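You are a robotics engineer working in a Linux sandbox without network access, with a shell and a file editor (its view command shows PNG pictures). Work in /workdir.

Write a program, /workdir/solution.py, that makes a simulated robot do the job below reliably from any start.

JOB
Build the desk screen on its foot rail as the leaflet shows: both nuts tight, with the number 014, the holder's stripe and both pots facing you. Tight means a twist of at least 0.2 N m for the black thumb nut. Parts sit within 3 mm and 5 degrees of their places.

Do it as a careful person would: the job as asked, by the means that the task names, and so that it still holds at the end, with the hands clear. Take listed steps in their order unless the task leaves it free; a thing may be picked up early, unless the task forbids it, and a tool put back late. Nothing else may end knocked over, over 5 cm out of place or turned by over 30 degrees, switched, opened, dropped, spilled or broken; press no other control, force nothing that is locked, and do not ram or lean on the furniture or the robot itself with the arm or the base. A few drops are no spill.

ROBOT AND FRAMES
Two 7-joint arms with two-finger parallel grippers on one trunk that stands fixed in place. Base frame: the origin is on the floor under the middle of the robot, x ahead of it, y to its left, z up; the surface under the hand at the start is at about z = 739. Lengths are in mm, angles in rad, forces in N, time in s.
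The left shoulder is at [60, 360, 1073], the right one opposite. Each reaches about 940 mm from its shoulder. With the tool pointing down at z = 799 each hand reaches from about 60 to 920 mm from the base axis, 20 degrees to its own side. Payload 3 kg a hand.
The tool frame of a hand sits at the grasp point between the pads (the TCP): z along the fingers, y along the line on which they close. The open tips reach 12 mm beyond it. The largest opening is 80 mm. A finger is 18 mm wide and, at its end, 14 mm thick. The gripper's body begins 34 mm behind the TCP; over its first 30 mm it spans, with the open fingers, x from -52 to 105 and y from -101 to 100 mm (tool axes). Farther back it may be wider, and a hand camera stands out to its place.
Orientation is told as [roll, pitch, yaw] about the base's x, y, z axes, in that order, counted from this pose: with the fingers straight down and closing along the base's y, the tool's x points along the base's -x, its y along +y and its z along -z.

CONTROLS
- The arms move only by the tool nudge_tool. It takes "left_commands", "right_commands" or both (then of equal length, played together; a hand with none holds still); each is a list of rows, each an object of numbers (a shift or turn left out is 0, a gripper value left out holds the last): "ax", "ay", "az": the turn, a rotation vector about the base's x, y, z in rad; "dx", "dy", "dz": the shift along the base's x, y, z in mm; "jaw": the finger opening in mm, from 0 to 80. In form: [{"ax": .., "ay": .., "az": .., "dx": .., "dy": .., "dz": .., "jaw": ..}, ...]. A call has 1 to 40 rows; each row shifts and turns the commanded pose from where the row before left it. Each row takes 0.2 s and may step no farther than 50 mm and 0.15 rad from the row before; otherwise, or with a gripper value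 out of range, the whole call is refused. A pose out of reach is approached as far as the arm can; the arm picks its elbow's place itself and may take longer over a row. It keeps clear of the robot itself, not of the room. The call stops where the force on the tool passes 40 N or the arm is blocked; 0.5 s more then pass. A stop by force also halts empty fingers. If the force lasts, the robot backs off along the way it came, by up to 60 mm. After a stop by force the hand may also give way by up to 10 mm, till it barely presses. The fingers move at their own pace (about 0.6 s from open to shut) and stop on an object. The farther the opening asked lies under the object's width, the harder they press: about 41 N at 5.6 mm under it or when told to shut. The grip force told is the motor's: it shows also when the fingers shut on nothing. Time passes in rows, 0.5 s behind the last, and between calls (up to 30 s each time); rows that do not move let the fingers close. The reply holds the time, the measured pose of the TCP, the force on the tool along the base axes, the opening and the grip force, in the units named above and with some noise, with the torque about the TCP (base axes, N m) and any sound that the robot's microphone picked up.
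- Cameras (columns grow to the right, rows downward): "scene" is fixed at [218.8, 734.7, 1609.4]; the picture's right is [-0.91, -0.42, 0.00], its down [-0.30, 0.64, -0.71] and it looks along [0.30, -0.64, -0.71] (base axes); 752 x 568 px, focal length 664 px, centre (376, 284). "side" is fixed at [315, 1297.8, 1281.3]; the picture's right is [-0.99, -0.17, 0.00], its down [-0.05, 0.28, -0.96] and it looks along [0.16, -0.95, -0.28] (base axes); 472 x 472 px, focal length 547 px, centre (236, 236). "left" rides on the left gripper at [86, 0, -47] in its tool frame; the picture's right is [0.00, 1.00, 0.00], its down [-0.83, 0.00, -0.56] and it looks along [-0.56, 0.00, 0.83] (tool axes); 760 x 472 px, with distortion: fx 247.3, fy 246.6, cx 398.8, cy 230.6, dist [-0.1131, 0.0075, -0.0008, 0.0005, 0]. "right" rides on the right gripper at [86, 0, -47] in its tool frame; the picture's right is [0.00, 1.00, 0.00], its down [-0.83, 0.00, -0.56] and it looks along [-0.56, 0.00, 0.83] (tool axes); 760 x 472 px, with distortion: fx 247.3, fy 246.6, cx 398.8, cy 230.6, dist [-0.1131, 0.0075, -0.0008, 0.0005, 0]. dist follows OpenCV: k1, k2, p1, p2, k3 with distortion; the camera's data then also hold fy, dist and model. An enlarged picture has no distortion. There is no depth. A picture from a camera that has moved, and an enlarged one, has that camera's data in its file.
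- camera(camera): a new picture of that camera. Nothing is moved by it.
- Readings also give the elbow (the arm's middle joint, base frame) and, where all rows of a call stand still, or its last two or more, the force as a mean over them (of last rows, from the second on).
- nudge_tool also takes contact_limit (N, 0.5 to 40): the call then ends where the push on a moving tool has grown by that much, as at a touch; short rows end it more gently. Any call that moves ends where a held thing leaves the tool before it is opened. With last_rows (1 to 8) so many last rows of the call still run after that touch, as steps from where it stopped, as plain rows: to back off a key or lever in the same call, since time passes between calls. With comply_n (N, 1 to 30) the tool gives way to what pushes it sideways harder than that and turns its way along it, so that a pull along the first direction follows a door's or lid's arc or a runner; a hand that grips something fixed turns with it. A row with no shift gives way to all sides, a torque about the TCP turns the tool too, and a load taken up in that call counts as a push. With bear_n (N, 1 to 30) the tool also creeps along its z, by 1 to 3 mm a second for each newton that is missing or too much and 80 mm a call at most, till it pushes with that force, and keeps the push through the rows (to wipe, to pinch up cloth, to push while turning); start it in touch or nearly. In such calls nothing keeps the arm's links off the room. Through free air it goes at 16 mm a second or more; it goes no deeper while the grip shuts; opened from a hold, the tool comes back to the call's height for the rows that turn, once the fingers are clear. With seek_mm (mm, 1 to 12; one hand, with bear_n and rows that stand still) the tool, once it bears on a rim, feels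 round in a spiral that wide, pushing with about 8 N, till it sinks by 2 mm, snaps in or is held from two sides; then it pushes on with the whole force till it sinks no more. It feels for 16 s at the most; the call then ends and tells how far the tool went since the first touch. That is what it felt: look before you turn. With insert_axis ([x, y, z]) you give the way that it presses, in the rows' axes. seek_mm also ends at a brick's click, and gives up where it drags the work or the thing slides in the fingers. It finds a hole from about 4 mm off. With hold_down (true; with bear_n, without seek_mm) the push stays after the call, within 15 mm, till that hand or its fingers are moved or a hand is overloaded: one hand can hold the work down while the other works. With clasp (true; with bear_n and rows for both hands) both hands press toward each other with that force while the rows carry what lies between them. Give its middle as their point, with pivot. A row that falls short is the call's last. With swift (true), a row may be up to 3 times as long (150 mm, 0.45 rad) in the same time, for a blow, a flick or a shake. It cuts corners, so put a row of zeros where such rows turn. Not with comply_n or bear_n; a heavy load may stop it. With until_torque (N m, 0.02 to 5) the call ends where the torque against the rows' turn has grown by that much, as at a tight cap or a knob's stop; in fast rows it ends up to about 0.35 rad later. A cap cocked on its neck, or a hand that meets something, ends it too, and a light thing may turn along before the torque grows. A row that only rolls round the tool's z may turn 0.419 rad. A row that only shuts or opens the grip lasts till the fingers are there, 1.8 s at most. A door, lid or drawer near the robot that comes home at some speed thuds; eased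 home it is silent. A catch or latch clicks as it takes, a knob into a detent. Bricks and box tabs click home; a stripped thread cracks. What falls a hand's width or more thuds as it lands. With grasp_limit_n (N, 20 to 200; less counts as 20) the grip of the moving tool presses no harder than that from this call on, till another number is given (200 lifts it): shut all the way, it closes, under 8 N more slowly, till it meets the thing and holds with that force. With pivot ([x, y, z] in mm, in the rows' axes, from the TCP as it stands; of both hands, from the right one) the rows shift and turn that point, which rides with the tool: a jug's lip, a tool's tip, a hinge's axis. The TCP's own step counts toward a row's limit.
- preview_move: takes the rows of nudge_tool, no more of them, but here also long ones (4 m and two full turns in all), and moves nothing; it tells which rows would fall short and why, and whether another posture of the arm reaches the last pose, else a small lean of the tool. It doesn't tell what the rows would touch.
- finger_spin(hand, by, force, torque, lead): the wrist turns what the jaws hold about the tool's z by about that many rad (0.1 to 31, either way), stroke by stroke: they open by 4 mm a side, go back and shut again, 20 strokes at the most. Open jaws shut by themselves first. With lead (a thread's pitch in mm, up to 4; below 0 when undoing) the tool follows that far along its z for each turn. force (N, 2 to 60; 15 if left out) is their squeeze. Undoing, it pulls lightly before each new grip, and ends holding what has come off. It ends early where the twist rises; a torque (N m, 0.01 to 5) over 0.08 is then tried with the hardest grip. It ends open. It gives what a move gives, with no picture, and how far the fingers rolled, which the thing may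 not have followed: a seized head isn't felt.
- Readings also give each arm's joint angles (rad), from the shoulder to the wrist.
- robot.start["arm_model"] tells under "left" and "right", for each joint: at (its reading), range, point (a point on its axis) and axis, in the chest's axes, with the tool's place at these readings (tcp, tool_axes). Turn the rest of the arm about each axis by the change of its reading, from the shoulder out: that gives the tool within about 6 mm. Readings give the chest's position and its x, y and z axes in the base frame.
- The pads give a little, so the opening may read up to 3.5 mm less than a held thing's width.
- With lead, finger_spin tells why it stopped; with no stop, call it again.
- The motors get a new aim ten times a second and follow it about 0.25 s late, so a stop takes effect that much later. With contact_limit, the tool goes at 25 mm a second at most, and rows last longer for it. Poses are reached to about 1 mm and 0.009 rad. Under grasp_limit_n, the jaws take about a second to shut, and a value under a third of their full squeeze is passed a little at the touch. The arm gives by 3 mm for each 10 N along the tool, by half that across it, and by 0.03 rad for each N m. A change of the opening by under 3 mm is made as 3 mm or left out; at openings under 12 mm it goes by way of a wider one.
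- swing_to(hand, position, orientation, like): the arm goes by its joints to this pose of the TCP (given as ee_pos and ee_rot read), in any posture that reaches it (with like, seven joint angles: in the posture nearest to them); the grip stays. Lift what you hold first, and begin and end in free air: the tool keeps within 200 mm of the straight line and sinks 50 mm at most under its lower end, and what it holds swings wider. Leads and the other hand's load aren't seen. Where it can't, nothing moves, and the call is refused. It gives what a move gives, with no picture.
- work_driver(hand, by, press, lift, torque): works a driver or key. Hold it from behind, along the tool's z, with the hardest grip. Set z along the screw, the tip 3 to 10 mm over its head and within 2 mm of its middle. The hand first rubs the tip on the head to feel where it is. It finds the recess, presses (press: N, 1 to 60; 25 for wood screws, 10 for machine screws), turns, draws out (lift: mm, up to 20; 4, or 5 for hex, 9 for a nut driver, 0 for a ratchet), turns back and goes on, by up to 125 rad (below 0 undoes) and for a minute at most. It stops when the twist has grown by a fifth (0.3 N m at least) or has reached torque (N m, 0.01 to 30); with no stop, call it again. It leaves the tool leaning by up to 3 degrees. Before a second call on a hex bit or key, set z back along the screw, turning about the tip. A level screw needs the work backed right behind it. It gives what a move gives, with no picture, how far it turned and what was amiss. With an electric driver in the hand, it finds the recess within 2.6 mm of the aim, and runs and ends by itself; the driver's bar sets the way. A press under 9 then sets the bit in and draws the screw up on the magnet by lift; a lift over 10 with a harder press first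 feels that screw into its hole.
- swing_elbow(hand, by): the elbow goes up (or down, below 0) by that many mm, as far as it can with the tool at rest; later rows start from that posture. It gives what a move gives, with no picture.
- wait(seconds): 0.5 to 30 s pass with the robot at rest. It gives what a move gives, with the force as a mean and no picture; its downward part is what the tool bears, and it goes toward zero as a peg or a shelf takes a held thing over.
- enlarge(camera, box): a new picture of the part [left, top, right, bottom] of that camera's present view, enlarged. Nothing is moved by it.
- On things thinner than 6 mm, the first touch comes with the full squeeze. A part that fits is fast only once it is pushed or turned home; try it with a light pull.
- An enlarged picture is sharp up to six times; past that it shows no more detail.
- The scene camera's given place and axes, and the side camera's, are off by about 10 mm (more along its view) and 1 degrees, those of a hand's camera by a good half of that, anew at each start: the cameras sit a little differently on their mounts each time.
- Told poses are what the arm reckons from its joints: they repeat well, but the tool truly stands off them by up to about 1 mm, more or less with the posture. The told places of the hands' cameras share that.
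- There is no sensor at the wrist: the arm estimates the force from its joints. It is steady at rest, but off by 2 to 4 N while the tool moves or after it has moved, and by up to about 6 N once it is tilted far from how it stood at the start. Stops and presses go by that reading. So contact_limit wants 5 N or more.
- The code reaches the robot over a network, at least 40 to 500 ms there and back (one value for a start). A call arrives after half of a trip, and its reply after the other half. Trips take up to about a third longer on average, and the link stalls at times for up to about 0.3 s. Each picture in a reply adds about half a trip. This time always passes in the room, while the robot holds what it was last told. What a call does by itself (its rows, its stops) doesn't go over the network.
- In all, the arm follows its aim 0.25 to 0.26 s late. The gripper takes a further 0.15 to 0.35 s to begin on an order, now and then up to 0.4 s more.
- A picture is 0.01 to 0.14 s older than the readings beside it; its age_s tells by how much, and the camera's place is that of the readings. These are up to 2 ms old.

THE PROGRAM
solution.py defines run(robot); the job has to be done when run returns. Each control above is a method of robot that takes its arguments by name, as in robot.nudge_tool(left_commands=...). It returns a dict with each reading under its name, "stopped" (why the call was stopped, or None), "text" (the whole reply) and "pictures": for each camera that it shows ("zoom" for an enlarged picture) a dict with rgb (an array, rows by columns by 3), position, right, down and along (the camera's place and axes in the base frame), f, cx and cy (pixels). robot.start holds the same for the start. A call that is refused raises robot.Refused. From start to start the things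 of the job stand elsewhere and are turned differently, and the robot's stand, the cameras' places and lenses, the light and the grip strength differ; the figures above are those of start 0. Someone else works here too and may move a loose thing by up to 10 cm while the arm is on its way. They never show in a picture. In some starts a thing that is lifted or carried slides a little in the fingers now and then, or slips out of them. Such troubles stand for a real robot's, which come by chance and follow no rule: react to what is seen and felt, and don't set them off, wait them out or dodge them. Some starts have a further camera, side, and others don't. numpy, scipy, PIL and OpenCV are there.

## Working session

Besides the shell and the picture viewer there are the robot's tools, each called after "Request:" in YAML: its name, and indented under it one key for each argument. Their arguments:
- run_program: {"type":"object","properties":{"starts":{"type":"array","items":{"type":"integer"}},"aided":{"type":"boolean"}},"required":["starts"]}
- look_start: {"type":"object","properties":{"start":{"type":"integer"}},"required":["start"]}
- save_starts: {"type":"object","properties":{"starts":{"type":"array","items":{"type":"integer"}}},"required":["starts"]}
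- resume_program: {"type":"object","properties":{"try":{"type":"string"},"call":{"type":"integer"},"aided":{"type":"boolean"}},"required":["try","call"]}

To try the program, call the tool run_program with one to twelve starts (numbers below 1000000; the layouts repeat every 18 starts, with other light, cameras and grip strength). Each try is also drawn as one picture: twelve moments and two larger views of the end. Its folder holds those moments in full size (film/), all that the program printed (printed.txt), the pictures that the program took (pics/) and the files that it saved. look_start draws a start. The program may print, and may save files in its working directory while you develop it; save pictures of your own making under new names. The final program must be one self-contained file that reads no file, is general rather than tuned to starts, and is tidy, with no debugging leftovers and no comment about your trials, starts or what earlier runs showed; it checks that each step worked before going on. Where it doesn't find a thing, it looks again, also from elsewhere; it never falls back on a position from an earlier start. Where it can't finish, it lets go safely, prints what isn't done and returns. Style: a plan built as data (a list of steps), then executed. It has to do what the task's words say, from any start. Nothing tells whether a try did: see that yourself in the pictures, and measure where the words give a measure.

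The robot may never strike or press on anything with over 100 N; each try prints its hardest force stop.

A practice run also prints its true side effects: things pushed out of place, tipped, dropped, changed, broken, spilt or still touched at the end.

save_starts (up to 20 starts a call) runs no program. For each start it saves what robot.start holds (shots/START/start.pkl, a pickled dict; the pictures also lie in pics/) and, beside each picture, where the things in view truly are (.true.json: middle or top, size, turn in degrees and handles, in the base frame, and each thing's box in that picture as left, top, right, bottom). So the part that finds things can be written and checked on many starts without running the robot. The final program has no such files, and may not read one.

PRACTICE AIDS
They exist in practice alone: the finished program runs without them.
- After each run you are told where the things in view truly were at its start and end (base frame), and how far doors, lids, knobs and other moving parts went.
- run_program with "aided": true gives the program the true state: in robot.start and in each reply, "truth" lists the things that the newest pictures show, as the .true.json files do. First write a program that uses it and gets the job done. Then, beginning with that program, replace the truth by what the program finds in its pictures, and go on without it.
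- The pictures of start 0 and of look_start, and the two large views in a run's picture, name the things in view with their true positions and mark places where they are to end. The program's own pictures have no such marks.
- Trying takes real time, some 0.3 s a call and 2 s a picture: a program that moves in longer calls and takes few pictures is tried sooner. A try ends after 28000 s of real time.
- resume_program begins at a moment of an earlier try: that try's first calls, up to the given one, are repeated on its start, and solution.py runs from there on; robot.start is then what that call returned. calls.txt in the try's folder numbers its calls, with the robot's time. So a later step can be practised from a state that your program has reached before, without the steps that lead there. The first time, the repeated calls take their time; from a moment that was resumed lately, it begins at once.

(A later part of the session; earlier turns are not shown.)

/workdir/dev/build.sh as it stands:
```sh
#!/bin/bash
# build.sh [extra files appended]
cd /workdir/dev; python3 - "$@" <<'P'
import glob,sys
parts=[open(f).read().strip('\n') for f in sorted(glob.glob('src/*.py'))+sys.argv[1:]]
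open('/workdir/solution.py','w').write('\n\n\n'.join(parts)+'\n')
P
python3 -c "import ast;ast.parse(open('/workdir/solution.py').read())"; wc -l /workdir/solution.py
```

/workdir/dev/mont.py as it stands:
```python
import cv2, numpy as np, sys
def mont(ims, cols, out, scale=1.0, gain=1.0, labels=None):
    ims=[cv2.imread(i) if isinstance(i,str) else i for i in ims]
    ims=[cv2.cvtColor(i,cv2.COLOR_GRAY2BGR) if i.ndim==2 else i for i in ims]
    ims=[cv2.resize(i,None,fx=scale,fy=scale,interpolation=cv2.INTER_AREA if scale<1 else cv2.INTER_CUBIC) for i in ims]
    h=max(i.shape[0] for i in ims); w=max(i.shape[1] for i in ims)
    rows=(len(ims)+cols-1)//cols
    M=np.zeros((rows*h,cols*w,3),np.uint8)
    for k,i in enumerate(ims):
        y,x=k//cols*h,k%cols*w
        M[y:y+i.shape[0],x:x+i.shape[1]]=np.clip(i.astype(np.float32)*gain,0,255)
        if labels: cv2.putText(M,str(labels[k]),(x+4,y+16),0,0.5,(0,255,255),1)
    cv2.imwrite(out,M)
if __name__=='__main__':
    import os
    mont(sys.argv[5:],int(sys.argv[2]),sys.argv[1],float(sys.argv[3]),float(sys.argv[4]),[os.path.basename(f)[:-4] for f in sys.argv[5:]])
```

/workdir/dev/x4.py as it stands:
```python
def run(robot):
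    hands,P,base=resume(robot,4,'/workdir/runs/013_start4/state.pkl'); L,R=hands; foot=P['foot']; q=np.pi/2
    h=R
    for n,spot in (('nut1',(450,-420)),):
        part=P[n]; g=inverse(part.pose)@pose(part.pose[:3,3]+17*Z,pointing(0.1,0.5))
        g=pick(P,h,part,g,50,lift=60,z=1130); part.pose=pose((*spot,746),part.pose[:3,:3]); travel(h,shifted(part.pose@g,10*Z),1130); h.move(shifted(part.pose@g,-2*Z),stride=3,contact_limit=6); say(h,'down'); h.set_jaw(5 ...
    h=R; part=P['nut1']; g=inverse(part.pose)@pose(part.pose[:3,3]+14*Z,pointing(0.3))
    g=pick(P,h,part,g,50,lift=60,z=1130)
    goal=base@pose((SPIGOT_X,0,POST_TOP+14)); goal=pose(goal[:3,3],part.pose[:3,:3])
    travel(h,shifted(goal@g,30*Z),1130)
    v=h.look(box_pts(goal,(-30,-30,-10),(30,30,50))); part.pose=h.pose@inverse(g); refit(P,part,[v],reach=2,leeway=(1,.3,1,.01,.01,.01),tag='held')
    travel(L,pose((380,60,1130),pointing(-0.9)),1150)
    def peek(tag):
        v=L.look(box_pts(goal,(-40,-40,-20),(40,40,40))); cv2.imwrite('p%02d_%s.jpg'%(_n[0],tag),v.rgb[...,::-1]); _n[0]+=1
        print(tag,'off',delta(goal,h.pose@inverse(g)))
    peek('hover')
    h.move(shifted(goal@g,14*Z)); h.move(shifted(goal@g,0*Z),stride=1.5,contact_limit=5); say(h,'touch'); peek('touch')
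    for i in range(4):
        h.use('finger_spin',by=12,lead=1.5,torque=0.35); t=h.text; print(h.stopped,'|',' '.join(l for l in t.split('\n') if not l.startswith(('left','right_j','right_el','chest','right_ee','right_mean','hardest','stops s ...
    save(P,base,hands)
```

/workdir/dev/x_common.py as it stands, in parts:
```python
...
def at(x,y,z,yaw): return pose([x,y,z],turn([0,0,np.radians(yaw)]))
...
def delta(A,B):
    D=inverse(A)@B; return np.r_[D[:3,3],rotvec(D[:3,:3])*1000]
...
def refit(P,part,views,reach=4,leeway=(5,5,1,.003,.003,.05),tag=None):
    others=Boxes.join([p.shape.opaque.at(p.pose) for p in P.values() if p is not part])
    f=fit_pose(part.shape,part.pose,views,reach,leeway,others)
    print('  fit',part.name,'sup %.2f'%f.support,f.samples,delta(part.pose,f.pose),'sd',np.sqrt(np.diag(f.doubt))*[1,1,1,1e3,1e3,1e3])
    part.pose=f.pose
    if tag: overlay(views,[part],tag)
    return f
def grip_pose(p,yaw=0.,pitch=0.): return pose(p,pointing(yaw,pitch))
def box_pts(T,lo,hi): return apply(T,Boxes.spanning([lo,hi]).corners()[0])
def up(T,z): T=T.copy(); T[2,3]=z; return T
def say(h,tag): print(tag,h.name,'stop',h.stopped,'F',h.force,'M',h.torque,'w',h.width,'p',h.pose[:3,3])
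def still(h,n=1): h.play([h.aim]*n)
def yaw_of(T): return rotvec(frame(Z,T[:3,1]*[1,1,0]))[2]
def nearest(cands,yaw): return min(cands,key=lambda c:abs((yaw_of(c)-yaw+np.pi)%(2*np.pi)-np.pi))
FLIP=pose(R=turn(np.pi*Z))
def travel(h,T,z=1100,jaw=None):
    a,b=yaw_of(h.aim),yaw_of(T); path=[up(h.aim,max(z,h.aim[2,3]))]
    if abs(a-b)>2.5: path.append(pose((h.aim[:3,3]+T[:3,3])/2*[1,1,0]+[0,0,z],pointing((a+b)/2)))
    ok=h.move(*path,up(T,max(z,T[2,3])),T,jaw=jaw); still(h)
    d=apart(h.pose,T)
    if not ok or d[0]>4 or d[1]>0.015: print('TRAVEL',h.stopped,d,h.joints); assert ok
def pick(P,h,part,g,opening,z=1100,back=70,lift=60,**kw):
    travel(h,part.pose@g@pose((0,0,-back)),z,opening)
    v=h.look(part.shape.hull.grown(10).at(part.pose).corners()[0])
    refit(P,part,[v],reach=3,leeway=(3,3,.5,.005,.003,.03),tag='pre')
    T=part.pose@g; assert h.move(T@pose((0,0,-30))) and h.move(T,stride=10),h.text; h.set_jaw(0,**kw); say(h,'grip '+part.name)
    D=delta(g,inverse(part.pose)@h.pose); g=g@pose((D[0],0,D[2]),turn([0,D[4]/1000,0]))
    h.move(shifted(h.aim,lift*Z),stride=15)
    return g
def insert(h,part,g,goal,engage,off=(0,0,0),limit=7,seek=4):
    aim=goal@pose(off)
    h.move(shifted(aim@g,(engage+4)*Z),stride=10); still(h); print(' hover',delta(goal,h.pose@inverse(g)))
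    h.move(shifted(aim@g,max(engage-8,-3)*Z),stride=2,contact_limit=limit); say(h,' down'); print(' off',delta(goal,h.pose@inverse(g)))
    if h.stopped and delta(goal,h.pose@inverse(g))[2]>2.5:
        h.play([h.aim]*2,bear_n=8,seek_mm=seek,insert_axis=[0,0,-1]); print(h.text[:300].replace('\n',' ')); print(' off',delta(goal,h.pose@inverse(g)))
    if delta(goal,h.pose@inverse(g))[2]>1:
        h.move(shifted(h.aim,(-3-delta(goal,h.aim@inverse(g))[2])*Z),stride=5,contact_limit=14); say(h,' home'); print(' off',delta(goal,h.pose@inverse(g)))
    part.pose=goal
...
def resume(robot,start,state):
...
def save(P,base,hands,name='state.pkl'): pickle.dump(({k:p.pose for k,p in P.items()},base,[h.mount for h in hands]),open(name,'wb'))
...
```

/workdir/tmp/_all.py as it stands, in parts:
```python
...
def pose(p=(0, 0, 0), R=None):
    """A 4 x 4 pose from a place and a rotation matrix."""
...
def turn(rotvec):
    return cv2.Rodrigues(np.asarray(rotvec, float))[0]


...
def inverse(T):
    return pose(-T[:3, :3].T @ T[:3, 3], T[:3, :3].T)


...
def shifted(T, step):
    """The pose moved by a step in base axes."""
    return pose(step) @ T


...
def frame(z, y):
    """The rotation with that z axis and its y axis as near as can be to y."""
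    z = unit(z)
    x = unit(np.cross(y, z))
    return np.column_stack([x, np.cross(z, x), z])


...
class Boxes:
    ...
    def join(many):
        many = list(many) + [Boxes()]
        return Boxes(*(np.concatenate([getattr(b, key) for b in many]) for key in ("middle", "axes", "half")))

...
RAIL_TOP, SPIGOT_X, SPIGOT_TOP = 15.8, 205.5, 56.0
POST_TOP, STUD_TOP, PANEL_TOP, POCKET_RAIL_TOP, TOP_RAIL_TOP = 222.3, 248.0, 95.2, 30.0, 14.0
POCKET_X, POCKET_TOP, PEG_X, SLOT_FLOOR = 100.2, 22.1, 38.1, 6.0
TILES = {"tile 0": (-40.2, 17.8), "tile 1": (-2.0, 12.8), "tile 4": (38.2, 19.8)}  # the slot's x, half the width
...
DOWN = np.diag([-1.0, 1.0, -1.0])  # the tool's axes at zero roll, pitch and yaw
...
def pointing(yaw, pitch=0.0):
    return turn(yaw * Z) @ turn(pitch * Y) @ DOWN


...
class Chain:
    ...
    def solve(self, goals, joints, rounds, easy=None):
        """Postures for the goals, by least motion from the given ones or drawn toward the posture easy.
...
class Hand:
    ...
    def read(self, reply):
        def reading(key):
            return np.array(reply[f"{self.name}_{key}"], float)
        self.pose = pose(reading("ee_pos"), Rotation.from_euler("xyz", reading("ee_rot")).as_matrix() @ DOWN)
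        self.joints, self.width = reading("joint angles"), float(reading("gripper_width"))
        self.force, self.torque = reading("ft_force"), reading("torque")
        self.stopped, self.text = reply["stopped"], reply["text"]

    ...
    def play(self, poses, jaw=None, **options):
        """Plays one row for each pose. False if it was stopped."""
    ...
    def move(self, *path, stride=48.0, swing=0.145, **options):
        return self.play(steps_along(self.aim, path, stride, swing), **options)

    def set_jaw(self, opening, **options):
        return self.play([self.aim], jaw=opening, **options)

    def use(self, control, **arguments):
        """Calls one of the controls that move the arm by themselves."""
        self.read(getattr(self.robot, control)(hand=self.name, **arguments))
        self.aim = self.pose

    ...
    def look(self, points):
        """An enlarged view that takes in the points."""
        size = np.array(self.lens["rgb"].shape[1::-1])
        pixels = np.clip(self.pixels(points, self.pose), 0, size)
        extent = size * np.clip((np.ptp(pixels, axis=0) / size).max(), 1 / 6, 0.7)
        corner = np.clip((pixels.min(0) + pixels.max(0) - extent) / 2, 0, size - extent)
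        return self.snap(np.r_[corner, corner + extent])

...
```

Request:
resume_program:
  try: "013_start4"
  call: 117

```text
start 4: the program crashed; ended at 217 s after 2 calls; force stops 0; side effects: none; picture: runs/016_start4/film.png
truly, at the start (base frame, mm): grooved post middle [442.0, -432.0, 870.0], turned 161.0 degrees; grooved post middle [587.0, -538.0, 870.0], turned -87.0 degrees; cloth panel middle [612.0, 294.0, 802.0], turned -10.0 degrees; cloth panel middle [600.0, 225.0, 802.0], turned -10.0 degrees; pocket rail middle [515.0, -35.0, 761.0], turned -107.0 degrees; green pen cup middle [316.0, -464.0, 783.0], turned -46.0 degrees; orange clip caddy middle [785.0, -410.0, 765.0], turned -131.0 degrees; top rail middle [397.0, -99.0, 753.0], turned -97.0 degrees; blue number holder middle [325.0, -150.0, 764.0], turned -99.0 degrees; figure zero tile middle [357.0, 83.0, 776.0], turned -104.0 degrees; figure one tile middle [342.0, 25.0, 776.0], turned -104.0 degrees; figure four tile middle [372.0, 147.0, 776.0], turned -104.0 degrees; black thumb nut middle [678.0, -340.0, 754.0], turned -63.0 degrees; black thumb nut middle [735.0, -252.0, 754.0], turned -68.0 degrees; post board middle [591.0, -439.0, 761.0], turned -97.0 degrees; tile stand middle [357.0, 83.0, 753.0], turned -104.0 degrees
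truly, at the end (base frame, mm): grooved post middle [615.0, 128.0, 886.0], turned -97.0 degrees; grooved post middle [565.0, -280.0, 886.0], turned -97.0 degrees; cloth panel middle [590.0, -76.0, 935.0], turned -97.0 degrees; cloth panel middle [590.0, -76.0, 810.0], turned -97.0 degrees; pocket rail middle [585.0, -74.0, 872.0], turned -97.0 degrees; green pen cup middle [316.0, -464.0, 783.0], turned -46.0 degrees; orange clip caddy middle [785.0, -410.0, 765.0], turned -131.0 degrees; top rail middle [591.0, -75.0, 990.0], turned -97.0 degrees; blue number holder middle [325.0, -150.0, 764.0], turned -99.0 degrees; figure zero tile middle [357.0, 83.0, 776.0], turned -104.0 degrees; figure one tile middle [342.0, 25.0, 776.0], turned -104.0 degrees; figure four tile middle [372.0, 147.0, 776.0], turned -104.0 degrees; black thumb nut middle [678.0, -340.0, 754.0], turned -63.0 degrees; black thumb nut middle [735.0, -252.0, 754.0], turned -68.0 degrees; post board middle [591.0, -439.0, 761.0], turned -97.0 degrees
TRAVEL None (np.float64(305.1027528113871), np.float64(0.06787756792021774)) [ 0.02  0.92  0.16  0.46 -0.15  2.24 -0.08]
Traceback (most recent call last):
  File "solution.py", line 764, in run
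    g=pick(P,h,part,g,50,lift=60,z=1130); part.pose=pose((*spot,746),part.pose[:3,:3]); travel(h,shifted(part.pose@g,10*Z),1130); h.move(shifted(part.pose@g,-2*Z),stride=3,contact_limit=6); say(h,'down'); h.set_jaw(50); h.move(shifted(h.aim,60*Z))
  File "solution.py", line 720, in pick
    travel(h,part.pose@g@pose((0,0,-back)),z,opening)
    ~~~~~~^^^^^^^^^^^^^^^^^^^^^^^^^^^^^^^^^^^^^^^^^^^
  File "solution.py", line 718, in travel
    if not ok or d[0]>4 or d[1]>0.015: print('TRAVEL',h.stopped,d,h.joints); assert ok
                                                                                    ^^
AssertionError
```

```bash
cd /workdir/dev; python3 - <<'E'
s=open('x4.py').read()
s=s.replace("        g=pick(P,h,part,g,50,lift=60,z=1130); part.pose=pose((*spot,746),part.pose[:3,:3]); travel(h,shifted(part.pose@g,10*Z),1130);",
"        travel(h,pose((700,-430,1080),pointing(0.1)),1100); h.move(pose((700,-430,900),pointing(0.1,0.3)))\n        g=pick(P,h,part,g,50,lift=60,z=800); part.pose=pose((*spot,746),part.pose[:3,:3]); h.move(shifted(h.aim,(0,-100,20))); travel(h,shifted(part.pose@g,10*Z),860);")
s=s.replace("(450,-420)","(450,-480)")
s=s.replace("    save(P,base,hands)","    save(P,base,hands)\n    h.move(shifted(h.aim,80*Z)); h.move(shifted(h.aim,(400,-100,0))); print(h.text[-500:]); h.move(shifted(h.aim,(-100,0,0))); print(h.stopped,delta(h.aim,h.pose))")
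open('x4.py','w').write(s)
E
./build.sh x_common.py x4.py
```

```text
780 /workdir/solution.py
```

Request:
resume_program:
  try: "013_start4"
  call: 117

```text
start 4: the program ran to its end; ended at 280 s after 43 calls; force stops 0; side effects: none; picture: runs/017_start4/film.png
truly, at the start (base frame, mm): grooved post middle [442.0, -432.0, 870.0], turned 161.0 degrees; grooved post middle [587.0, -538.0, 870.0], turned -87.0 degrees; cloth panel middle [612.0, 294.0, 802.0], turned -10.0 degrees; cloth panel middle [600.0, 225.0, 802.0], turned -10.0 degrees; pocket rail middle [515.0, -35.0, 761.0], turned -107.0 degrees; green pen cup middle [316.0, -464.0, 783.0], turned -46.0 degrees; orange clip caddy middle [785.0, -410.0, 765.0], turned -131.0 degrees; top rail middle [397.0, -99.0, 753.0], turned -97.0 degrees; blue number holder middle [325.0, -150.0, 764.0], turned -99.0 degrees; figure zero tile middle [357.0, 83.0, 776.0], turned -104.0 degrees; figure one tile middle [342.0, 25.0, 776.0], turned -104.0 degrees; figure four tile middle [372.0, 147.0, 776.0], turned -104.0 degrees; black thumb nut middle [678.0, -340.0, 754.0], turned -63.0 degrees; black thumb nut middle [735.0, -252.0, 754.0], turned -68.0 degrees; post board middle [591.0, -439.0, 761.0], turned -97.0 degrees; tile stand middle [357.0, 83.0, 753.0], turned -104.0 degrees
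truly, at the end (base frame, mm): grooved post middle [615.0, 128.0, 886.0], turned -97.0 degrees; grooved post middle [565.0, -280.0, 886.0], turned -97.0 degrees; cloth panel middle [590.0, -76.0, 935.0], turned -97.0 degrees; cloth panel middle [590.0, -76.0, 810.0], turned -97.0 degrees; pocket rail middle [585.0, -74.0, 872.0], turned -97.0 degrees; green pen cup middle [316.0, -464.0, 783.0], turned -46.0 degrees; orange clip caddy middle [785.0, -410.0, 765.0], turned -131.0 degrees; top rail middle [591.0, -75.0, 990.0], turned -97.0 degrees; blue number holder middle [325.0, -150.0, 764.0], turned -99.0 degrees; figure zero tile middle [357.0, 83.0, 776.0], turned -104.0 degrees; figure one tile middle [342.0, 25.0, 776.0], turned -104.0 degrees; figure four tile middle [372.0, 147.0, 776.0], turned -104.0 degrees; black thumb nut middle [485.0, -553.0, 754.0], turned -61.0 degrees; black thumb nut middle [735.0, -252.0, 754.0], turned -68.0 degrees; tile stand middle [357.0, 83.0, 753.0], turned -104.0 degrees; post board middle [591.0, -439.0, 761.0], turned -97.0 degrees
 much as was asked; the commanded pose now lies on the row's line, as far along as the tool got F [-0.6  0.4 -0.5] M [-0.16 -0.05  0.12] w 26.8 p [ 451.  -480.7  762.4]
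  fit nut sup 0.02 128 [ 0.51 -0.23  0.   -0.01  0.    0.07] sd [ 0.39  0.22  0.47  4.96  2.99 29.63]
grip nut right stop None F [ 0.7  0.5 -0.1] M [-0.17  0.03  0.13] w 0.0 p [ 450.5 -479.6  759.5]
  fit nut sup 0.10 33 [ 0.11  0.03  0.25 -0.88 -0.02 -0.  ] sd [ 0.75  0.28  0.58  9.69  9.65 10.  ]
hover off [ 0.2   1.2  30.06 -1.66 -0.92 -1.11]
touch right stop stopped in row 5 (right hand): the force on the tool changed by as much as was asked; the commanded pose now lies on the row's line, as far along as the tool got F [ 0.2  0.9 -0.7] M [ 0.06  0.05 -0.02] w 0.0 p [ 566.1 -278.6 1022.9]
touch off [ 0.78  1.24 12.   -1.9  -0.59 -1.07]
the jaws are shut, and hold nothing | t: 265.7 right_ft_force: [0.6, 0.9, -1.1] right_torque: [0.06, 0.08, -0.03] right_gripper_width: 0.0 right_grip_force: 31.9 fingers rolled: 0.0 strokes: 0 stopped: the jaws are shut, and hold nothing
spin off [ 0.88  1.14 12.   -1.9  -0.59 -1.07]
the jaws are shut, and hold nothing | t: 268.4 right_ft_force: [0.5, 0.7, -1.2] right_torque: [0.07, 0.07, -0.02] right_gripper_width: 0.0 right_grip_force: 31.5 fingers rolled: 0.0 strokes: 0 stopped: the jaws are shut, and hold nothing
spin off [ 0.88  1.14 12.   -1.9  -0.59 -1.07]
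the jaws are shut, and hold nothing | t: 271.1 right_ft_force: [0.5, 0.7, -1.1] right_torque: [0.07, 0.05, -0.03] right_gripper_width: 0.0 right_grip_force: 32.1 fingers rolled: 0.0 strokes: 0 stopped: the jaws are shut, and hold nothing
spin off [ 0.88  1.14 12.   -1.9  -0.59 -1.07]
the jaws are shut, and hold nothing | t: 273.8 right_ft_force: [0.3, 0.7, -1.0] right_torque: [0.06, 0.05, -0.02] right_gripper_width: 0.0 right_grip_force: 31.7 fingers rolled: 0.0 strokes: 0 stopped: the jaws are shut, and hold nothing
spin off [ 0.88  1.14 12.   -1.9  -0.59 -1.07]
]
right_torque: [0.2, 0.16, 0.0]
right_gripper_width: 0.0
right_grip_force: 32.0
right_joint angles: [-0.035, 0.918, 0.155, 0.588, -0.126, 1.642, -0.248]
right_elbow: [360.9, -357.9, 1200.1]
right hand out of reach, approached as far as the arm can: row 6 (row 6: the arm is stretched; short by 6.0 mm and 0.0 rad)
right joints allow a turn about the tool's z of: [2.269, -3.491]
chest position: [0.3, -0.2, 1072.9]
chest axes: [[1.0, 0.0001, -0.0001], [-0.0001, 1.0, 0.0001], [0.0001, -0.0001, 1.0]]
None [-0.94  0.34  0.1   0.    0.    0.  ]
```

```bash
cd /workdir/dev; python3 - <<'E'
s=open('x4.py').read()
a=s.index("    for n,spot in"); b=s.index("    h=R; part=P['nut1']")
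s=s[:a]+"    P['nut1'].pose=at(485,-553,746,0)\n"+s[b:]
s=s[:s.index("    h.move(shifted(h.aim,80*Z)); h.move(shifted(h.aim,(400")]
open('x4.py','w').write(s)
E
./build.sh x_common.py x4.py; tail -1 ../runs/017_start4/calls.txt
```

```text
776 /workdir/solution.py
160 280.1 s nudge_tool
```

Request:
resume_program:
  try: "017_start4"
  call: 160

```text
start 4: the program ran to its end; ended at 507 s after 24 calls; force stops 0; side effects: none; picture: runs/018_start4/film.png
truly, at the start (base frame, mm): grooved post middle [442.0, -432.0, 870.0], turned 161.0 degrees; grooved post middle [587.0, -538.0, 870.0], turned -87.0 degrees; cloth panel middle [612.0, 294.0, 802.0], turned -10.0 degrees; cloth panel middle [600.0, 225.0, 802.0], turned -10.0 degrees; pocket rail middle [515.0, -35.0, 761.0], turned -107.0 degrees; green pen cup middle [316.0, -464.0, 783.0], turned -46.0 degrees; orange clip caddy middle [785.0, -410.0, 765.0], turned -131.0 degrees; top rail middle [397.0, -99.0, 753.0], turned -97.0 degrees; blue number holder middle [325.0, -150.0, 764.0], turned -99.0 degrees; figure zero tile middle [357.0, 83.0, 776.0], turned -104.0 degrees; figure one tile middle [342.0, 25.0, 776.0], turned -104.0 degrees; figure four tile middle [372.0, 147.0, 776.0], turned -104.0 degrees; black thumb nut middle [678.0, -340.0, 754.0], turned -63.0 degrees; black thumb nut middle [735.0, -252.0, 754.0], turned -68.0 degrees; post board middle [591.0, -439.0, 761.0], turned -97.0 degrees; tile stand middle [357.0, 83.0, 753.0], turned -104.0 degrees
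truly, at the end (base frame, mm): grooved post middle [616.0, 128.0, 886.0], turned -97.0 degrees; grooved post middle [565.0, -280.0, 886.0], turned -100.0 degrees; cloth panel middle [591.0, -76.0, 935.0], turned -97.0 degrees; cloth panel middle [590.0, -76.0, 810.0], turned -97.0 degrees; pocket rail middle [585.0, -74.0, 872.0], turned -97.0 degrees; green pen cup middle [316.0, -464.0, 783.0], turned -46.0 degrees; top rail middle [591.0, -77.0, 990.0], turned -97.0 degrees; blue number holder middle [325.0, -150.0, 764.0], turned -99.0 degrees; figure zero tile middle [357.0, 83.0, 776.0], turned -104.0 degrees; figure one tile middle [342.0, 25.0, 776.0], turned -104.0 degrees; figure four tile middle [372.0, 147.0, 776.0], turned -104.0 degrees; black thumb nut middle [565.0, -280.0, 1005.0], turned 4.0 degrees; post board middle [591.0, -439.0, 761.0], turned -97.0 degrees; holder rest middle [325.0, -150.0, 754.0], turned -99.0 degrees; tile stand middle [357.0, 83.0, 753.0], turned -104.0 degrees
  fit nut sup 0.54 128 [-0.33 -0.05 -0.12 -0.73  0.25 -0.85] sd [ 0.24  0.1   0.37  4.67  2.92 27.69]
grip nut right stop None F [ 0.1  1.7 -0.9] M [ 0.    0.04 -0.01] w 26.5 p [ 484.4 -553.6  760.1]
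  fit nut sup 0.46 87 [ 0.48  0.1  -0.01 -1.5   9.15  0.  ] sd [ 0.54  0.19  0.31  8.22  7.57 10.  ]
hover off [-1.04  0.08 30.37 -1.77  0.68  0.25]
touch right stop stopped in row 9 (right hand): the force on the tool changed by as much as was asked; the commanded pose now lies on the row's line, as far along as the tool got F [ 1.3  1.1 -1.1] M [ 0.07  0.17 -0.07] w 26.5 p [ 564.1 -280.2 1018.1]
touch off [-0.65 -0.19  6.48 -1.32 -0.41 -1.15]
None | t: 355.0 right_ft_force: [1.5, -0.4, -1.8] right_torque: [0.13, 0.15, -0.1] right_gripper_width: 42.0 right_grip_force: 0.0 fingers rolled: 12.008 strokes: 6
spin off [  0.1   -0.7    4.87  -6.35  10.07 571.85]
None | t: 407.8 right_ft_force: [-0.3, -0.6, -0.2] right_torque: [0.02, 0.07, 0.01] right_gripper_width: 42.0 right_grip_force: 0.0 fingers rolled: 12.008 strokes: 6
spin off [  -0.28    0.55    3.17   -9.79   22.11 1122.7 ]
None | t: 450.7 right_ft_force: [1.8, 0.7, -2.0] right_torque: [0.12, 0.16, -0.03] right_gripper_width: 42.0 right_grip_force: 0.1 fingers rolled: 12.008 strokes: 5
spin off [   -0.17    -0.02     0.98   -17.21     3.02 -1451.16]
None | t: 506.1 right_ft_force: [-0.1, 1.5, -1.9] right_torque: [-0.11, 0.07, -0.02] right_gripper_width: 42.5 right_grip_force: 0.1 fingers rolled: 12.008 strokes: 5
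spin off [   0.21   -0.21   -0.13   -1.48    6.1  -884.14]
```

```bash
cd /workdir; python3 dev/mont.py tmp/a.png 3 0.6 1.3 runs/018_start4/p0*.jpg; tail -14 runs/018_start4/calls.txt
```

```text
171 298.7 s nudge_tool
172 299.7 s nudge_tool
173 300.0 s enlarge
174 301.1 s nudge_tool
175 303.7 s nudge_tool
176 303.9 s enlarge
177 355.0 s finger_spin
178 355.2 s enlarge
179 407.8 s finger_spin
180 408.1 s enlarge
181 450.7 s finger_spin
182 450.9 s enlarge
183 506.1 s finger_spin
184 506.4 s enlarge
```

View /workdir/tmp/a.png

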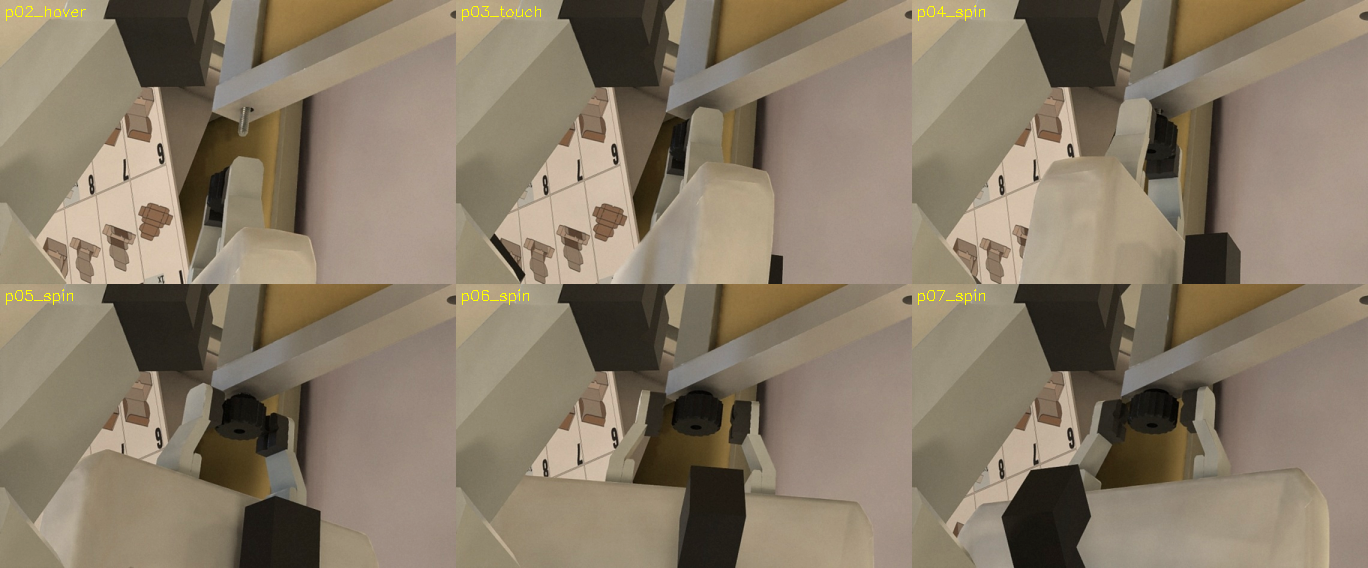

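```bash
cd /workdir/dev
cat > x5.py <<'E'
def short(h): return ' '.join(l for l in h.text.split('\n') if not l.startswith(('left','right_j','right_el','chest','right_ee','right_mean','hardest','stops so')))
def run(robot):
    hands,P,base=resume(robot,4,'/workdir/runs/018_start4/state.pkl'); L,R=hands; foot=P['foot']; q=np.pi/2; h=R
    goal=base@pose((SPIGOT_X,0,POST_TOP+14))
    for i in range(3):
        h.use('finger_spin',by=10,lead=1.0,torque=0.35); print(h.stopped,'|',short(h),h.pose[2,3]-goal[2,3])
        if 'stopped' in short(h): break
    h.set_jaw(50); h.move(up(h.aim,1100)); travel(L,pose((420,500,1150),DOWN),1150)
    part=P['holder']; g=inverse(part.pose)@nearest([part.pose@F@grip_pose((0,0,14.5)) for F in (np.eye(4),FLIP)],q)
    g=pick(P,h,part,g,46,lift=60,z=1100); goal=base@pose((0,0,POST_TOP+14))
    travel(h,shifted(goal@g,40*Z)@pose((0,35,0)),1100); part.pose=h.pose@inverse(g)
    v=h.look(np.r_[box_pts(goal,(-70,-20,0),(70,20,10)),box_pts(part.pose,(-70,-15,0),(70,15,25))]); refit(P,part,[v],reach=2,leeway=(1,.3,1,.005,.02,.005),tag='held'); g=inverse(part.pose)@h.pose
    top=P['top']; refit(P,top,[v],reach=3,leeway=(2,2,.3,.003,.003,.003),tag='top'); goal=top.pose@pose((0,0,14)); goal=nearest([goal,goal@FLIP],yaw_of(base))
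    insert(h,part,g,goal,6); h.set_jaw(46); h.move(up(h.aim,1100)); still(h)
    v=h.look(box_pts(goal,(-70,-20,0),(70,20,25))); refit(P,part,[v],reach=2,leeway=(1,1,.5,.005,.005,.01),tag='holder')
    for n,off in (('t1',(0,0,0)),('t0',(0,1.5,0)),('t4',(1.5,0,0))):
        part=P[n]; g=inverse(part.pose)@nearest([part.pose@F@grip_pose((0,0,43)) for F in (np.eye(4),FLIP)],q)
        g=pick(P,h,part,g,30,lift=60,z=1130); goal=P['holder'].pose@pose((TILES[part.kind][0],0,SLOT_FLOOR))
        travel(h,shifted(goal@g,30*Z),1130); part.pose=h.pose@inverse(g)
        v=h.look(box_pts(part.pose,(-25,-15,-30),(25,15,55))); refit(P,part,[v],reach=2,leeway=(1,.3,1,.005,.02,.005),tag='held')
        insert(h,part,g,goal,15,off); h.set_jaw(30); h.move(up(h.aim,1130))
    save(P,base,hands)
    part=P['cup']; g=pose((0,0,61),frame((0,np.sin(.45),-np.cos(.45)),X)); 
    if g[1,0]>0: g=g@FLIP
    travel(h,pose((316,-464,1000),pointing(0.7)),1130)
    g=pick(P,h,part,g,80,lift=60,z=900); goal=base@pose((POCKET_X,-40,PANEL_TOP+POCKET_TOP+4-75))
    travel(h,shifted(goal@g,30*Z)@pose((60,0,-30)),950); part.pose=h.pose@inverse(g)
    v=h.look(box_pts(part.pose,(-35,-25,0),(35,35,80))); refit(P,part,[v],reach=2,leeway=(.3,1,1,.02,.005,.005),tag='held'); g=inverse(part.pose)@h.pose
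    v=h.look(box_pts(P['pocket'].pose,(70,-25,0),(130,0,40))); refit(P,P['pocket'],[v],reach=2,leeway=(2,.5,.5,.002,.002,.002),tag='pocket')
    goal=P['pocket'].pose@pose((POCKET_X,-40,POCKET_TOP+4-75))
    h.move(shifted(goal@g,25*Z)); insert(h,part,g,goal,16); h.set_jaw(80); h.move(h.aim@pose((0,0,-70))); still(h)
    v=h.look(box_pts(part.pose,(-35,-25,0),(35,35,80))); refit(P,part,[v],reach=3,leeway=(2,2,2,.05,.05,.02),tag='hung')
    save(P,base,hands)
E
./build.sh x_common.py x5.py
```

```text
791 /workdir/solution.py
```

Request:
resume_program:
  try: "018_start4"
  call: 184

```text
start 4: the program crashed; ended at 823 s after 81 calls; force stops 0; side effects: none; picture: runs/019_start4/film.png
truly, at the start (base frame, mm): grooved post middle [442.0, -432.0, 870.0], turned 161.0 degrees; grooved post middle [587.0, -538.0, 870.0], turned -87.0 degrees; cloth panel middle [612.0, 294.0, 802.0], turned -10.0 degrees; cloth panel middle [600.0, 225.0, 802.0], turned -10.0 degrees; pocket rail middle [515.0, -35.0, 761.0], turned -107.0 degrees; green pen cup middle [316.0, -464.0, 783.0], turned -46.0 degrees; orange clip caddy middle [785.0, -410.0, 765.0], turned -131.0 degrees; top rail middle [397.0, -99.0, 753.0], turned -97.0 degrees; blue number holder middle [325.0, -150.0, 764.0], turned -99.0 degrees; figure zero tile middle [357.0, 83.0, 776.0], turned -104.0 degrees; figure one tile middle [342.0, 25.0, 776.0], turned -104.0 degrees; figure four tile middle [372.0, 147.0, 776.0], turned -104.0 degrees; black thumb nut middle [678.0, -340.0, 754.0], turned -63.0 degrees; black thumb nut middle [735.0, -252.0, 754.0], turned -68.0 degrees; post board middle [591.0, -439.0, 761.0], turned -97.0 degrees; tile stand middle [357.0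, 83.0, 753.0], turned -104.0 degrees
truly, at the end (base frame, mm): grooved post middle [615.0, 128.0, 886.0], turned -97.0 degrees; grooved post middle [565.0, -280.0, 886.0], turned -100.0 degrees; cloth panel middle [590.0, -76.0, 935.0], turned -97.0 degrees; cloth panel middle [590.0, -76.0, 810.0], turned -97.0 degrees; pocket rail middle [585.0, -74.0, 872.0], turned -97.0 degrees; green pen cup middle [316.0, -464.0, 783.0], turned -46.0 degrees; orange clip caddy middle [785.0, -410.0, 765.0], turned -131.0 degrees; top rail middle [591.0, -76.0, 990.0], turned -97.0 degrees; blue number holder middle [593.0, -76.0, 1016.0], turned -97.0 degrees; figure zero tile middle [598.0, -37.0, 1043.0], turned -97.0 degrees; figure one tile middle [593.0, -76.0, 1043.0], turned -97.0 degrees; figure four tile middle [587.0, -117.0, 1043.0], turned -97.0 degrees; black thumb nut middle [565.0, -280.0, 1005.0], turned 1.0 degrees; black thumb nut middle [735.0, -252.0, 754.0], turned -68.0 degrees; post board middle [591.0, -439.0, 761.0], turned -97.0 degrees
 [ 0.39  1.92 13.52 -2.59  1.62  8.71]
 home right stop stopped in row 3 (right hand): the force on the tool changed by as much as was asked; the commanded pose now lies on the row's line, as far along as the tool got F [ 1.3  0.6 -0.8] M [0.04 0.29 0.01] w 6.0 p [ 599.   -39.7 1059.6]
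 off [ 1.56  2.86 13.41 -2.6  -2.39  1.72]
  fit tile 4 sup 0.44 154 [  0.73  -1.68  -0.03   0.35  -0.01 -44.18] sd [0.35 0.11 0.49 3.34 2.96 6.27]
grip tile 4 right stop None F [ 1.2  0.2 -0.1] M [ 0.11  0.16 -0.01] w 6.0 p [369.7 146.4 792.1]
  fit tile 4 sup 0.96 121 [-0.35 -0.1   0.06  4.81 -6.19  0.23] sd [ 0.46  0.07  0.34  2.47 12.63  3.26]
 hover [ 2.21  0.62 23.71  0.39  2.03 -7.29]
 down right stop stopped in row 3 (right hand): the force on the tool changed by as much as was asked; the commanded pose now lies on the row's line, as far along as the tool got F [ 0.1  1.2 -2.3] M [0.02 0.06 0.13] w 6.0 p [ 587.2 -117.3 1069.5]
 off [ 2.23  0.71 23.51  2.4   4.03 -7.3 ]
t: 809.5 left_ee_pos: [420.3, 500.2, 1149.8] left_ee_rot: [0.002, 0.002, 0.002] left_ft_force: [-0.7, -2.0, -0.4] left_mean force: [-1.01, -2.2, -0.25] left_torque: [0.14, -0.13, 0.11] left_gripper_width: 40.0 left_grip_force: 0.1 left_joint angles: [-0.098, -0.559, -0.225, 2.398, -0.126, 1.295, -0.
 off [ 2.19  0.26 13.21 -5.6   7.05 -0.28]
 home right stop stopped in row 3 (right hand): the force on the tool changed by as much as was asked; the commanded pose now lies on the row's line, as far along as the tool got F [ 0.6 -1.5 -1.8] M [ 0.4   0.01 -0.01] w 6.0 p [ 587.6 -117.5 1059.2]
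 off [ 2.27  0.89 13.21 -2.6   6.05 -0.29]
TRAVEL None (np.float64(47.07571266196826), np.float64(0.07666082311095407)) [-1.8  -1.72  1.31  3.03  1.59  2.03 -2.38]
Traceback (most recent call last):
  File "solution.py", line 784, in run
    g=pick(P,h,part,g,80,lift=60,z=900); goal=base@pose((POCKET_X,-40,PANEL_TOP+POCKET_TOP+4-75))
  File "solution.py", line 720, in pick
    travel(h,part.pose@g@pose((0,0,-back)),z,opening)
    ~~~~~~^^^^^^^^^^^^^^^^^^^^^^^^^^^^^^^^^^^^^^^^^^^
  File "solution.py", line 718, in travel
    if not ok or d[0]>4 or d[1]>0.015: print('TRAVEL',h.stopped,d,h.joints); assert ok
                                                                                    ^^
AssertionError
```

```bash
cd /workdir; sed -e 's/stopped in row.*tool got/CONTACT/' runs/019_start4/printed.txt | grep -v "^t: " | cut -c1-260 | head -34;  python3 dev/mont.py tmp/a.png 3 0.6 1 runs/019_start4/o0[0-5]*.jpg
```

```text
None | t: 551.6 right_ft_force: [-0.9, 0.4, -1.6] right_torque: [0.2, 0.09, -0.06] right_gripper_width: 42.2 right_grip_force: 0.0 fingers rolled: 10.001 strokes: 4 13.793181102091694
None | t: 607.9 right_ft_force: [0.4, 0.9, -1.1] right_torque: [0.17, 0.05, -0.04] right_gripper_width: 42.2 right_grip_force: 0.0 fingers rolled: 10.001 strokes: 5 13.593181102091648
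None | t: 654.2 right_ft_force: [0.0, -0.4, -0.6] right_torque: [0.19, 0.01, 0.03] right_gripper_width: 42.0 right_grip_force: 0.1 fingers rolled: 10.001 strokes: 5 13.793181102091694
  fit holder sup 0.85 490 [-0.64 -0.43 -0.13  2.34 -0.34  7.49] sd [0.15 0.05 0.23 4.18 2.58 1.1 ]
grip holder right stop None F [-0.1 -0.3 -1.9] M [0.12 0.1  0.13] w 38.8 p [ 324.5 -149.7  770.3]
  fit holder sup 0.78 503 [ 0.09  0.28  0.23  2.84 -4.61  0.6 ] sd [0.14 0.05 0.14 4.25 3.84 1.14]
  fit top rail sup 0.48 80 [ 0.31  0.06 -0.05 -0.01 -1.4   1.35] sd [0.98 0.2  0.28 2.99 2.39 1.8 ]
 hover [ 0.19 -0.13 10.91 -2.34 -0.22  1.84]
 down right stop CONTACT F [-0.8 -0.1 -0.7] M [ 0.01 -0.04  0.15] w 38.8 p [ 589.8  -76.4 1021.7]
 off [ 0.26  0.19 10.91 -1.34 -0.22 -0.16]
 off [ 0.38  1.24 10.22  0.66  3.78  3.83]
 home right stop CONTACT F [ 1.5  2.  -0.8] M [-0.07  0.22 -0.09] w 38.8 p [ 590.8  -77.9 1019.6]
 off [1.54 1.46 8.82 5.65 5.79 3.79]
  fit holder sup 0.63 492 [ 0.24  1.47  0.42  2.62 -0.67  0.5 ] sd [0.14 0.05 0.29 4.1  4.09 1.14]
  fit tile 1 sup 0.98 130 [-0.1  -0.13  0.14  0.56 -0.49  4.8 ] sd [0.36 0.05 0.45 2.38 2.91 4.82]
grip tile 1 right stop None F [-0.1  0.1 -1.8] M [-0.04 -0.06  0.02] w 6.0 p [341.4  24.9 793.1]
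  fit tile 1 sup 0.94 100 [ 0.28 -0.07 -0.19  4.82 -9.58 -1.22] sd [ 0.54  0.07  0.37  2.74 14.59  4.11]
 hover [ 0.96 -0.36 24.07 -5.61 -2.43 -3.3 ]
 down right stop CONTACT F [ 0.6  0.7 -0.6] M [ 0.07  0.04 -0.06] w 6.0 p [ 592.   -75.7 1070. ]
 off [  1.03  -0.08  23.27 -10.61  -5.43  -1.33]
 off [ -0.61  -0.04  13.47  -7.64  -0.41 -17.31]
 home right stop CONTACT F [-1.   0.8 -1. ] M [ 0.02 -0.11 -0.02] w 6.0 p [ 592.4  -74.4 1060.4]
 off [-0.54  0.48 13.67 -2.61 -0.44 -3.28]
  fit tile 0 sup 0.97 146 [-0.31 -2.45  0.12  1.63 -0.45  6.12] sd [0.35 0.09 0.43 2.88 2.93 5.16]
grip tile 0 right stop None F [-0.4  0.5 -0.9] M [-0.01  0.03 -0.03] w 5.5 p [354.2  82.7 792.6]
  fit tile 0 sup 0.86 101 [-0.21 -0.46 -0.06 -0.   -4.67  1.41] sd [ 0.84  0.08  0.41  2.75 14.    3.68]
 hover [ 1.5   1.47 18.21 -6.59 -4.39  3.72]
 down right stop CONTACT F [-0.2  0.9  0.8] M [-0.06 -0.04  0.07] w 6.0 p [ 597.7  -39.2 1059.8]
 off [ 1.3   1.33 13.61 -6.59 -4.39  3.72]
 off [ 0.39  1.92 13.52 -2.59  1.62  8.71]
 home right stop CONTACT F [ 1.3  0.6 -0.8] M [0.04 0.29 0.01] w 6.0 p [ 599.   -39.7 1059.6]
 off [ 1.56  2.86 13.41 -2.6  -2.39  1.72]
  fit tile 4 sup 0.44 154 [  0.73  -1.68  -0.03   0.35  -0.01 -44.18] sd [0.35 0.11 0.49 3.34 2.96 6.27]
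grip tile 4 right stop None F [ 1.2  0.2 -0.1] M [ 0.11  0.16 -0.01] w 6.0 p [369.7 146.4 792.1]
```

View /workdir/tmp/a.png

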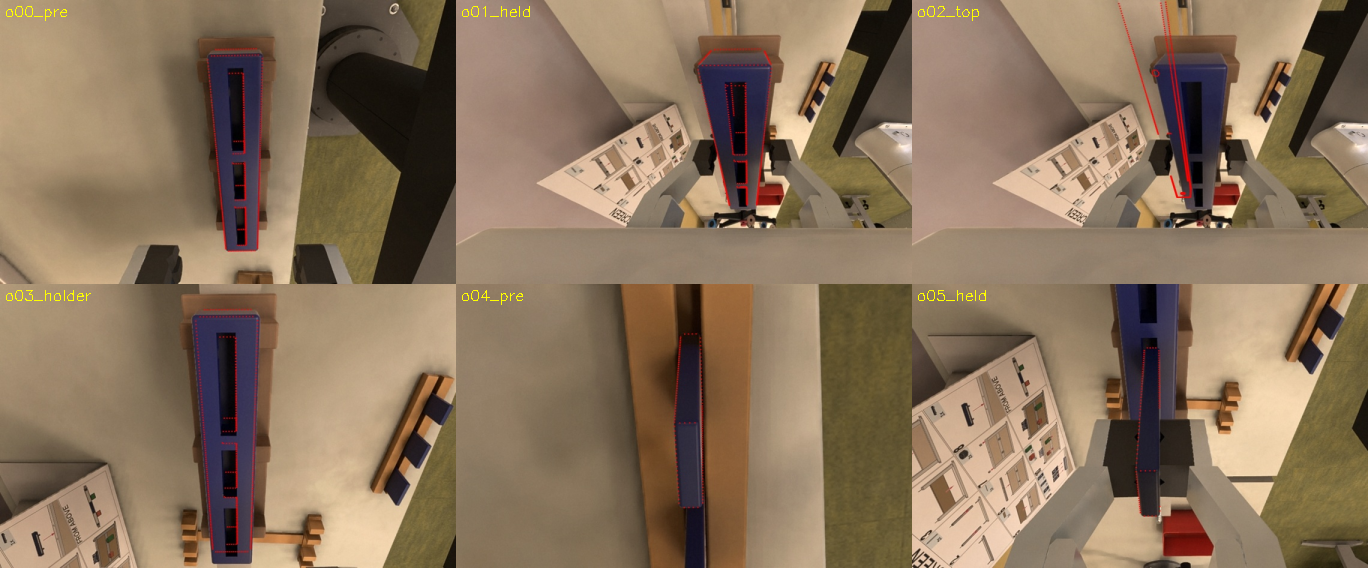

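```bash
cd /workdir/dev
cat > x6.py <<'E'
def short(h): return ' '.join(l for l in h.text.split('\n') if not l.startswith(('left','right_j','right_el','chest','right_ee','right_mean','hardest','stops so')))
def run(robot):
    hands,P,base=resume(robot,4,'/workdir/runs/018_start4/state.pkl'); L,R=hands; foot=P['foot']; q=np.pi/2; h=R
    goal=base@pose((SPIGOT_X,0,POST_TOP+14))
    h.use('finger_spin',by=12,lead=1.0,torque=0.35,force=35); print(h.stopped,'|',short(h),h.pose[2,3]-goal[2,3],h.joints)
    still(h,3); print('open',h.torque)
    h.set_jaw(0); still(h,3); print('shut',h.torque,h.width)
    for i in range(12):
        h.play([h.aim@pose(R=turn(0.04*Z))]+[h.aim@pose(R=turn(0.04*Z))]*2); print(i,h.torque[2],h.force,'%.3f %.3f'%(yaw_of(h.pose),yaw_of(h.aim)))
        if abs(h.torque[2])>0.7: break
    h.set_jaw(45); still(h,3); print('open',h.torque)
E
./build.sh x_common.py x6.py
```

```text
769 /workdir/solution.py
```

Request:
resume_program:
  try: "018_start4"
  call: 182

```text
start 4: the program ran to its end; ended at 521 s after 18 calls; force stops 0; side effects: none; picture: runs/020_start4/film.png
truly, at the start (base frame, mm): grooved post middle [442.0, -432.0, 870.0], turned 161.0 degrees; grooved post middle [587.0, -538.0, 870.0], turned -87.0 degrees; cloth panel middle [612.0, 294.0, 802.0], turned -10.0 degrees; cloth panel middle [600.0, 225.0, 802.0], turned -10.0 degrees; pocket rail middle [515.0, -35.0, 761.0], turned -107.0 degrees; green pen cup middle [316.0, -464.0, 783.0], turned -46.0 degrees; orange clip caddy middle [785.0, -410.0, 765.0], turned -131.0 degrees; top rail middle [397.0, -99.0, 753.0], turned -97.0 degrees; blue number holder middle [325.0, -150.0, 764.0], turned -99.0 degrees; figure zero tile middle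 [357.0, 83.0, 776.0], turned -104.0 degrees; figure one tile middle [342.0, 25.0, 776.0], turned -104.0 degrees; figure four tile middle [372.0, 147.0, 776.0], turned -104.0 degrees; black thumb nut middle [678.0, -340.0, 754.0], turned -63.0 degrees; black thumb nut middle [735.0, -252.0, 754.0], turned -68.0 degrees; post board middle [591.0, -439.0, 761.0], turned -97.0 degrees; tile stand middle [357.0, 83.0, 753.0], turned -104.0 degrees
truly, at the end (base frame, mm): grooved post middle [615.0, 128.0, 886.0], turned -97.0 degrees; grooved post middle [565.0, -280.0, 886.0], turned -100.0 degrees; cloth panel middle [590.0, -76.0, 935.0], turned -97.0 degrees; cloth panel middle [590.0, -76.0, 810.0], turned -97.0 degrees; pocket rail middle [585.0, -74.0, 872.0], turned -97.0 degrees; green pen cup middle [316.0, -464.0, 783.0], turned -46.0 degrees; orange clip caddy middle [785.0, -410.0, 765.0], turned -131.0 degrees; top rail middle [591.0, -77.0, 990.0], turned -97.0 degrees; blue number holder middle [325.0, -150.0, 764.0], turned -99.0 degrees; figure zero tile middle [357.0, 83.0, 776.0], turned -104.0 degrees; figure one tile middle [342.0, 25.0, 776.0], turned -104.0 degrees; figure four tile middle [372.0, 147.0, 776.0], turned -104.0 degrees; black thumb nut middle [565.0, -280.0, 1005.0], turned -15.0 degrees; black thumb nut middle [735.0, -252.0, 754.0], turned -68.0 degrees; post board middle [591.0, -439.0, 761.0], turned -97.0 degrees; holder rest middle [325.0, -150.0, 754.0], turned -99.0 degrees
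the twist at the wrist rose to the torque asked for | t: 497.5 right_ft_force: [-0.7, 0.0, -1.7] right_torque: [0.05, -0.02, -0.04] right_gripper_width: 41.8 right_grip_force: 0.1 fingers rolled: 6.702 strokes: 5 stopped: the twist at the wrist rose to the torque asked for 13.793181102091694 [ 0.09 -0.03  0.07  2.26 -0.01  0.92 -1.11]
open [ 0.04 -0.05 -0.05]
shut [ 0.18 -0.1  -0.06] 26.5
0 0.15 [-0.6 -0.9 -2.1] 1.246 1.239
1 0.24 [-0.2  0.7 -2. ] 1.206 1.199
2 0.37 [ 0.2  1.1 -2.1] 1.171 1.159
3 0.38 [-0.4  0.7 -1.6] 1.133 1.119
4 0.26 [ 1.7 -1.3 -1.6] 1.087 1.079
5 0.27 [-0.6 -0.4 -2. ] 1.052 1.039
6 0.31 [ 0.8 -0.1 -2.2] 1.014 0.999
7 0.35 [-0.3  0.  -2.5] 0.974 0.959
8 0.11 [ 1.7  1.1 -1.1] 0.927 0.919
9 0.1 [-0.2  0.3 -1.9] 0.888 0.879
10 0.01 [ 1.8 -1.3 -1. ] 0.850 0.839
11 0.06 [ 0.5 -0.7 -0.9] 0.806 0.799
open [ 0.17  0.16 -0.26]
```

```bash
cd /workdir/dev
python3 - <<'E'
s=open('x5.py').read()
a=s.index("    for i in range(3):"); b=s.index("    h.set_jaw(50); h.move(up")
s=s[:a]+s[b:]
s=s.replace("grip_pose((0,0,14.5))","grip_pose((0,0,19.5))")
s=s.replace("    travel(h,pose((316,-464,1000),pointing(0.7)),1130)\n","""    easy=np.array([0,-0.1,0,2.0,0,1.2,0.])
    T=part.pose@g@pose((0,0,-70)); T=up(T,1000); j,room=h.chain.solve(T[None],easy[None],40,easy); print(j,room)
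    h.move(pose((420,-420,1130),h.aim[:3,:3]))
    h.use('swing_to',position=T[:3,3].tolist(),orientation=Rotation.from_matrix(T[:3,:3]@DOWN).as_euler('xyz').tolist(),like=j[0].tolist()); print(h.joints)
""")
s=s.replace("travel(h,shifted(goal@g,30*Z)@pose((60,0,-30)),950)","h.move(shifted(h.aim,(60,200,60))); travel(h,shifted(goal@g,30*Z)@pose((60,0,-30)),950)")
open('x5.py','w').write(s)
s=open('x_common.py').read()
s=s.replace("def say(h,tag): print(tag,h.name,'stop',h.stopped,","def say(h,tag): print(tag,h.name,'stop',h.stopped and h.stopped[:16],")
s=s.replace("print(h.text[:300].replace('\\n',' '))","print(' SEEK',h.stopped,h.text[h.text.index('right_elbow'):][40:300].replace('\\n',' '))")
open('x_common.py','w').write(s)
E
./build.sh x_common.py x5.py; tail -1 ../runs/020_start4/calls.txt
```

```text
791 /workdir/solution.py
200 521.2 s nudge_tool
```

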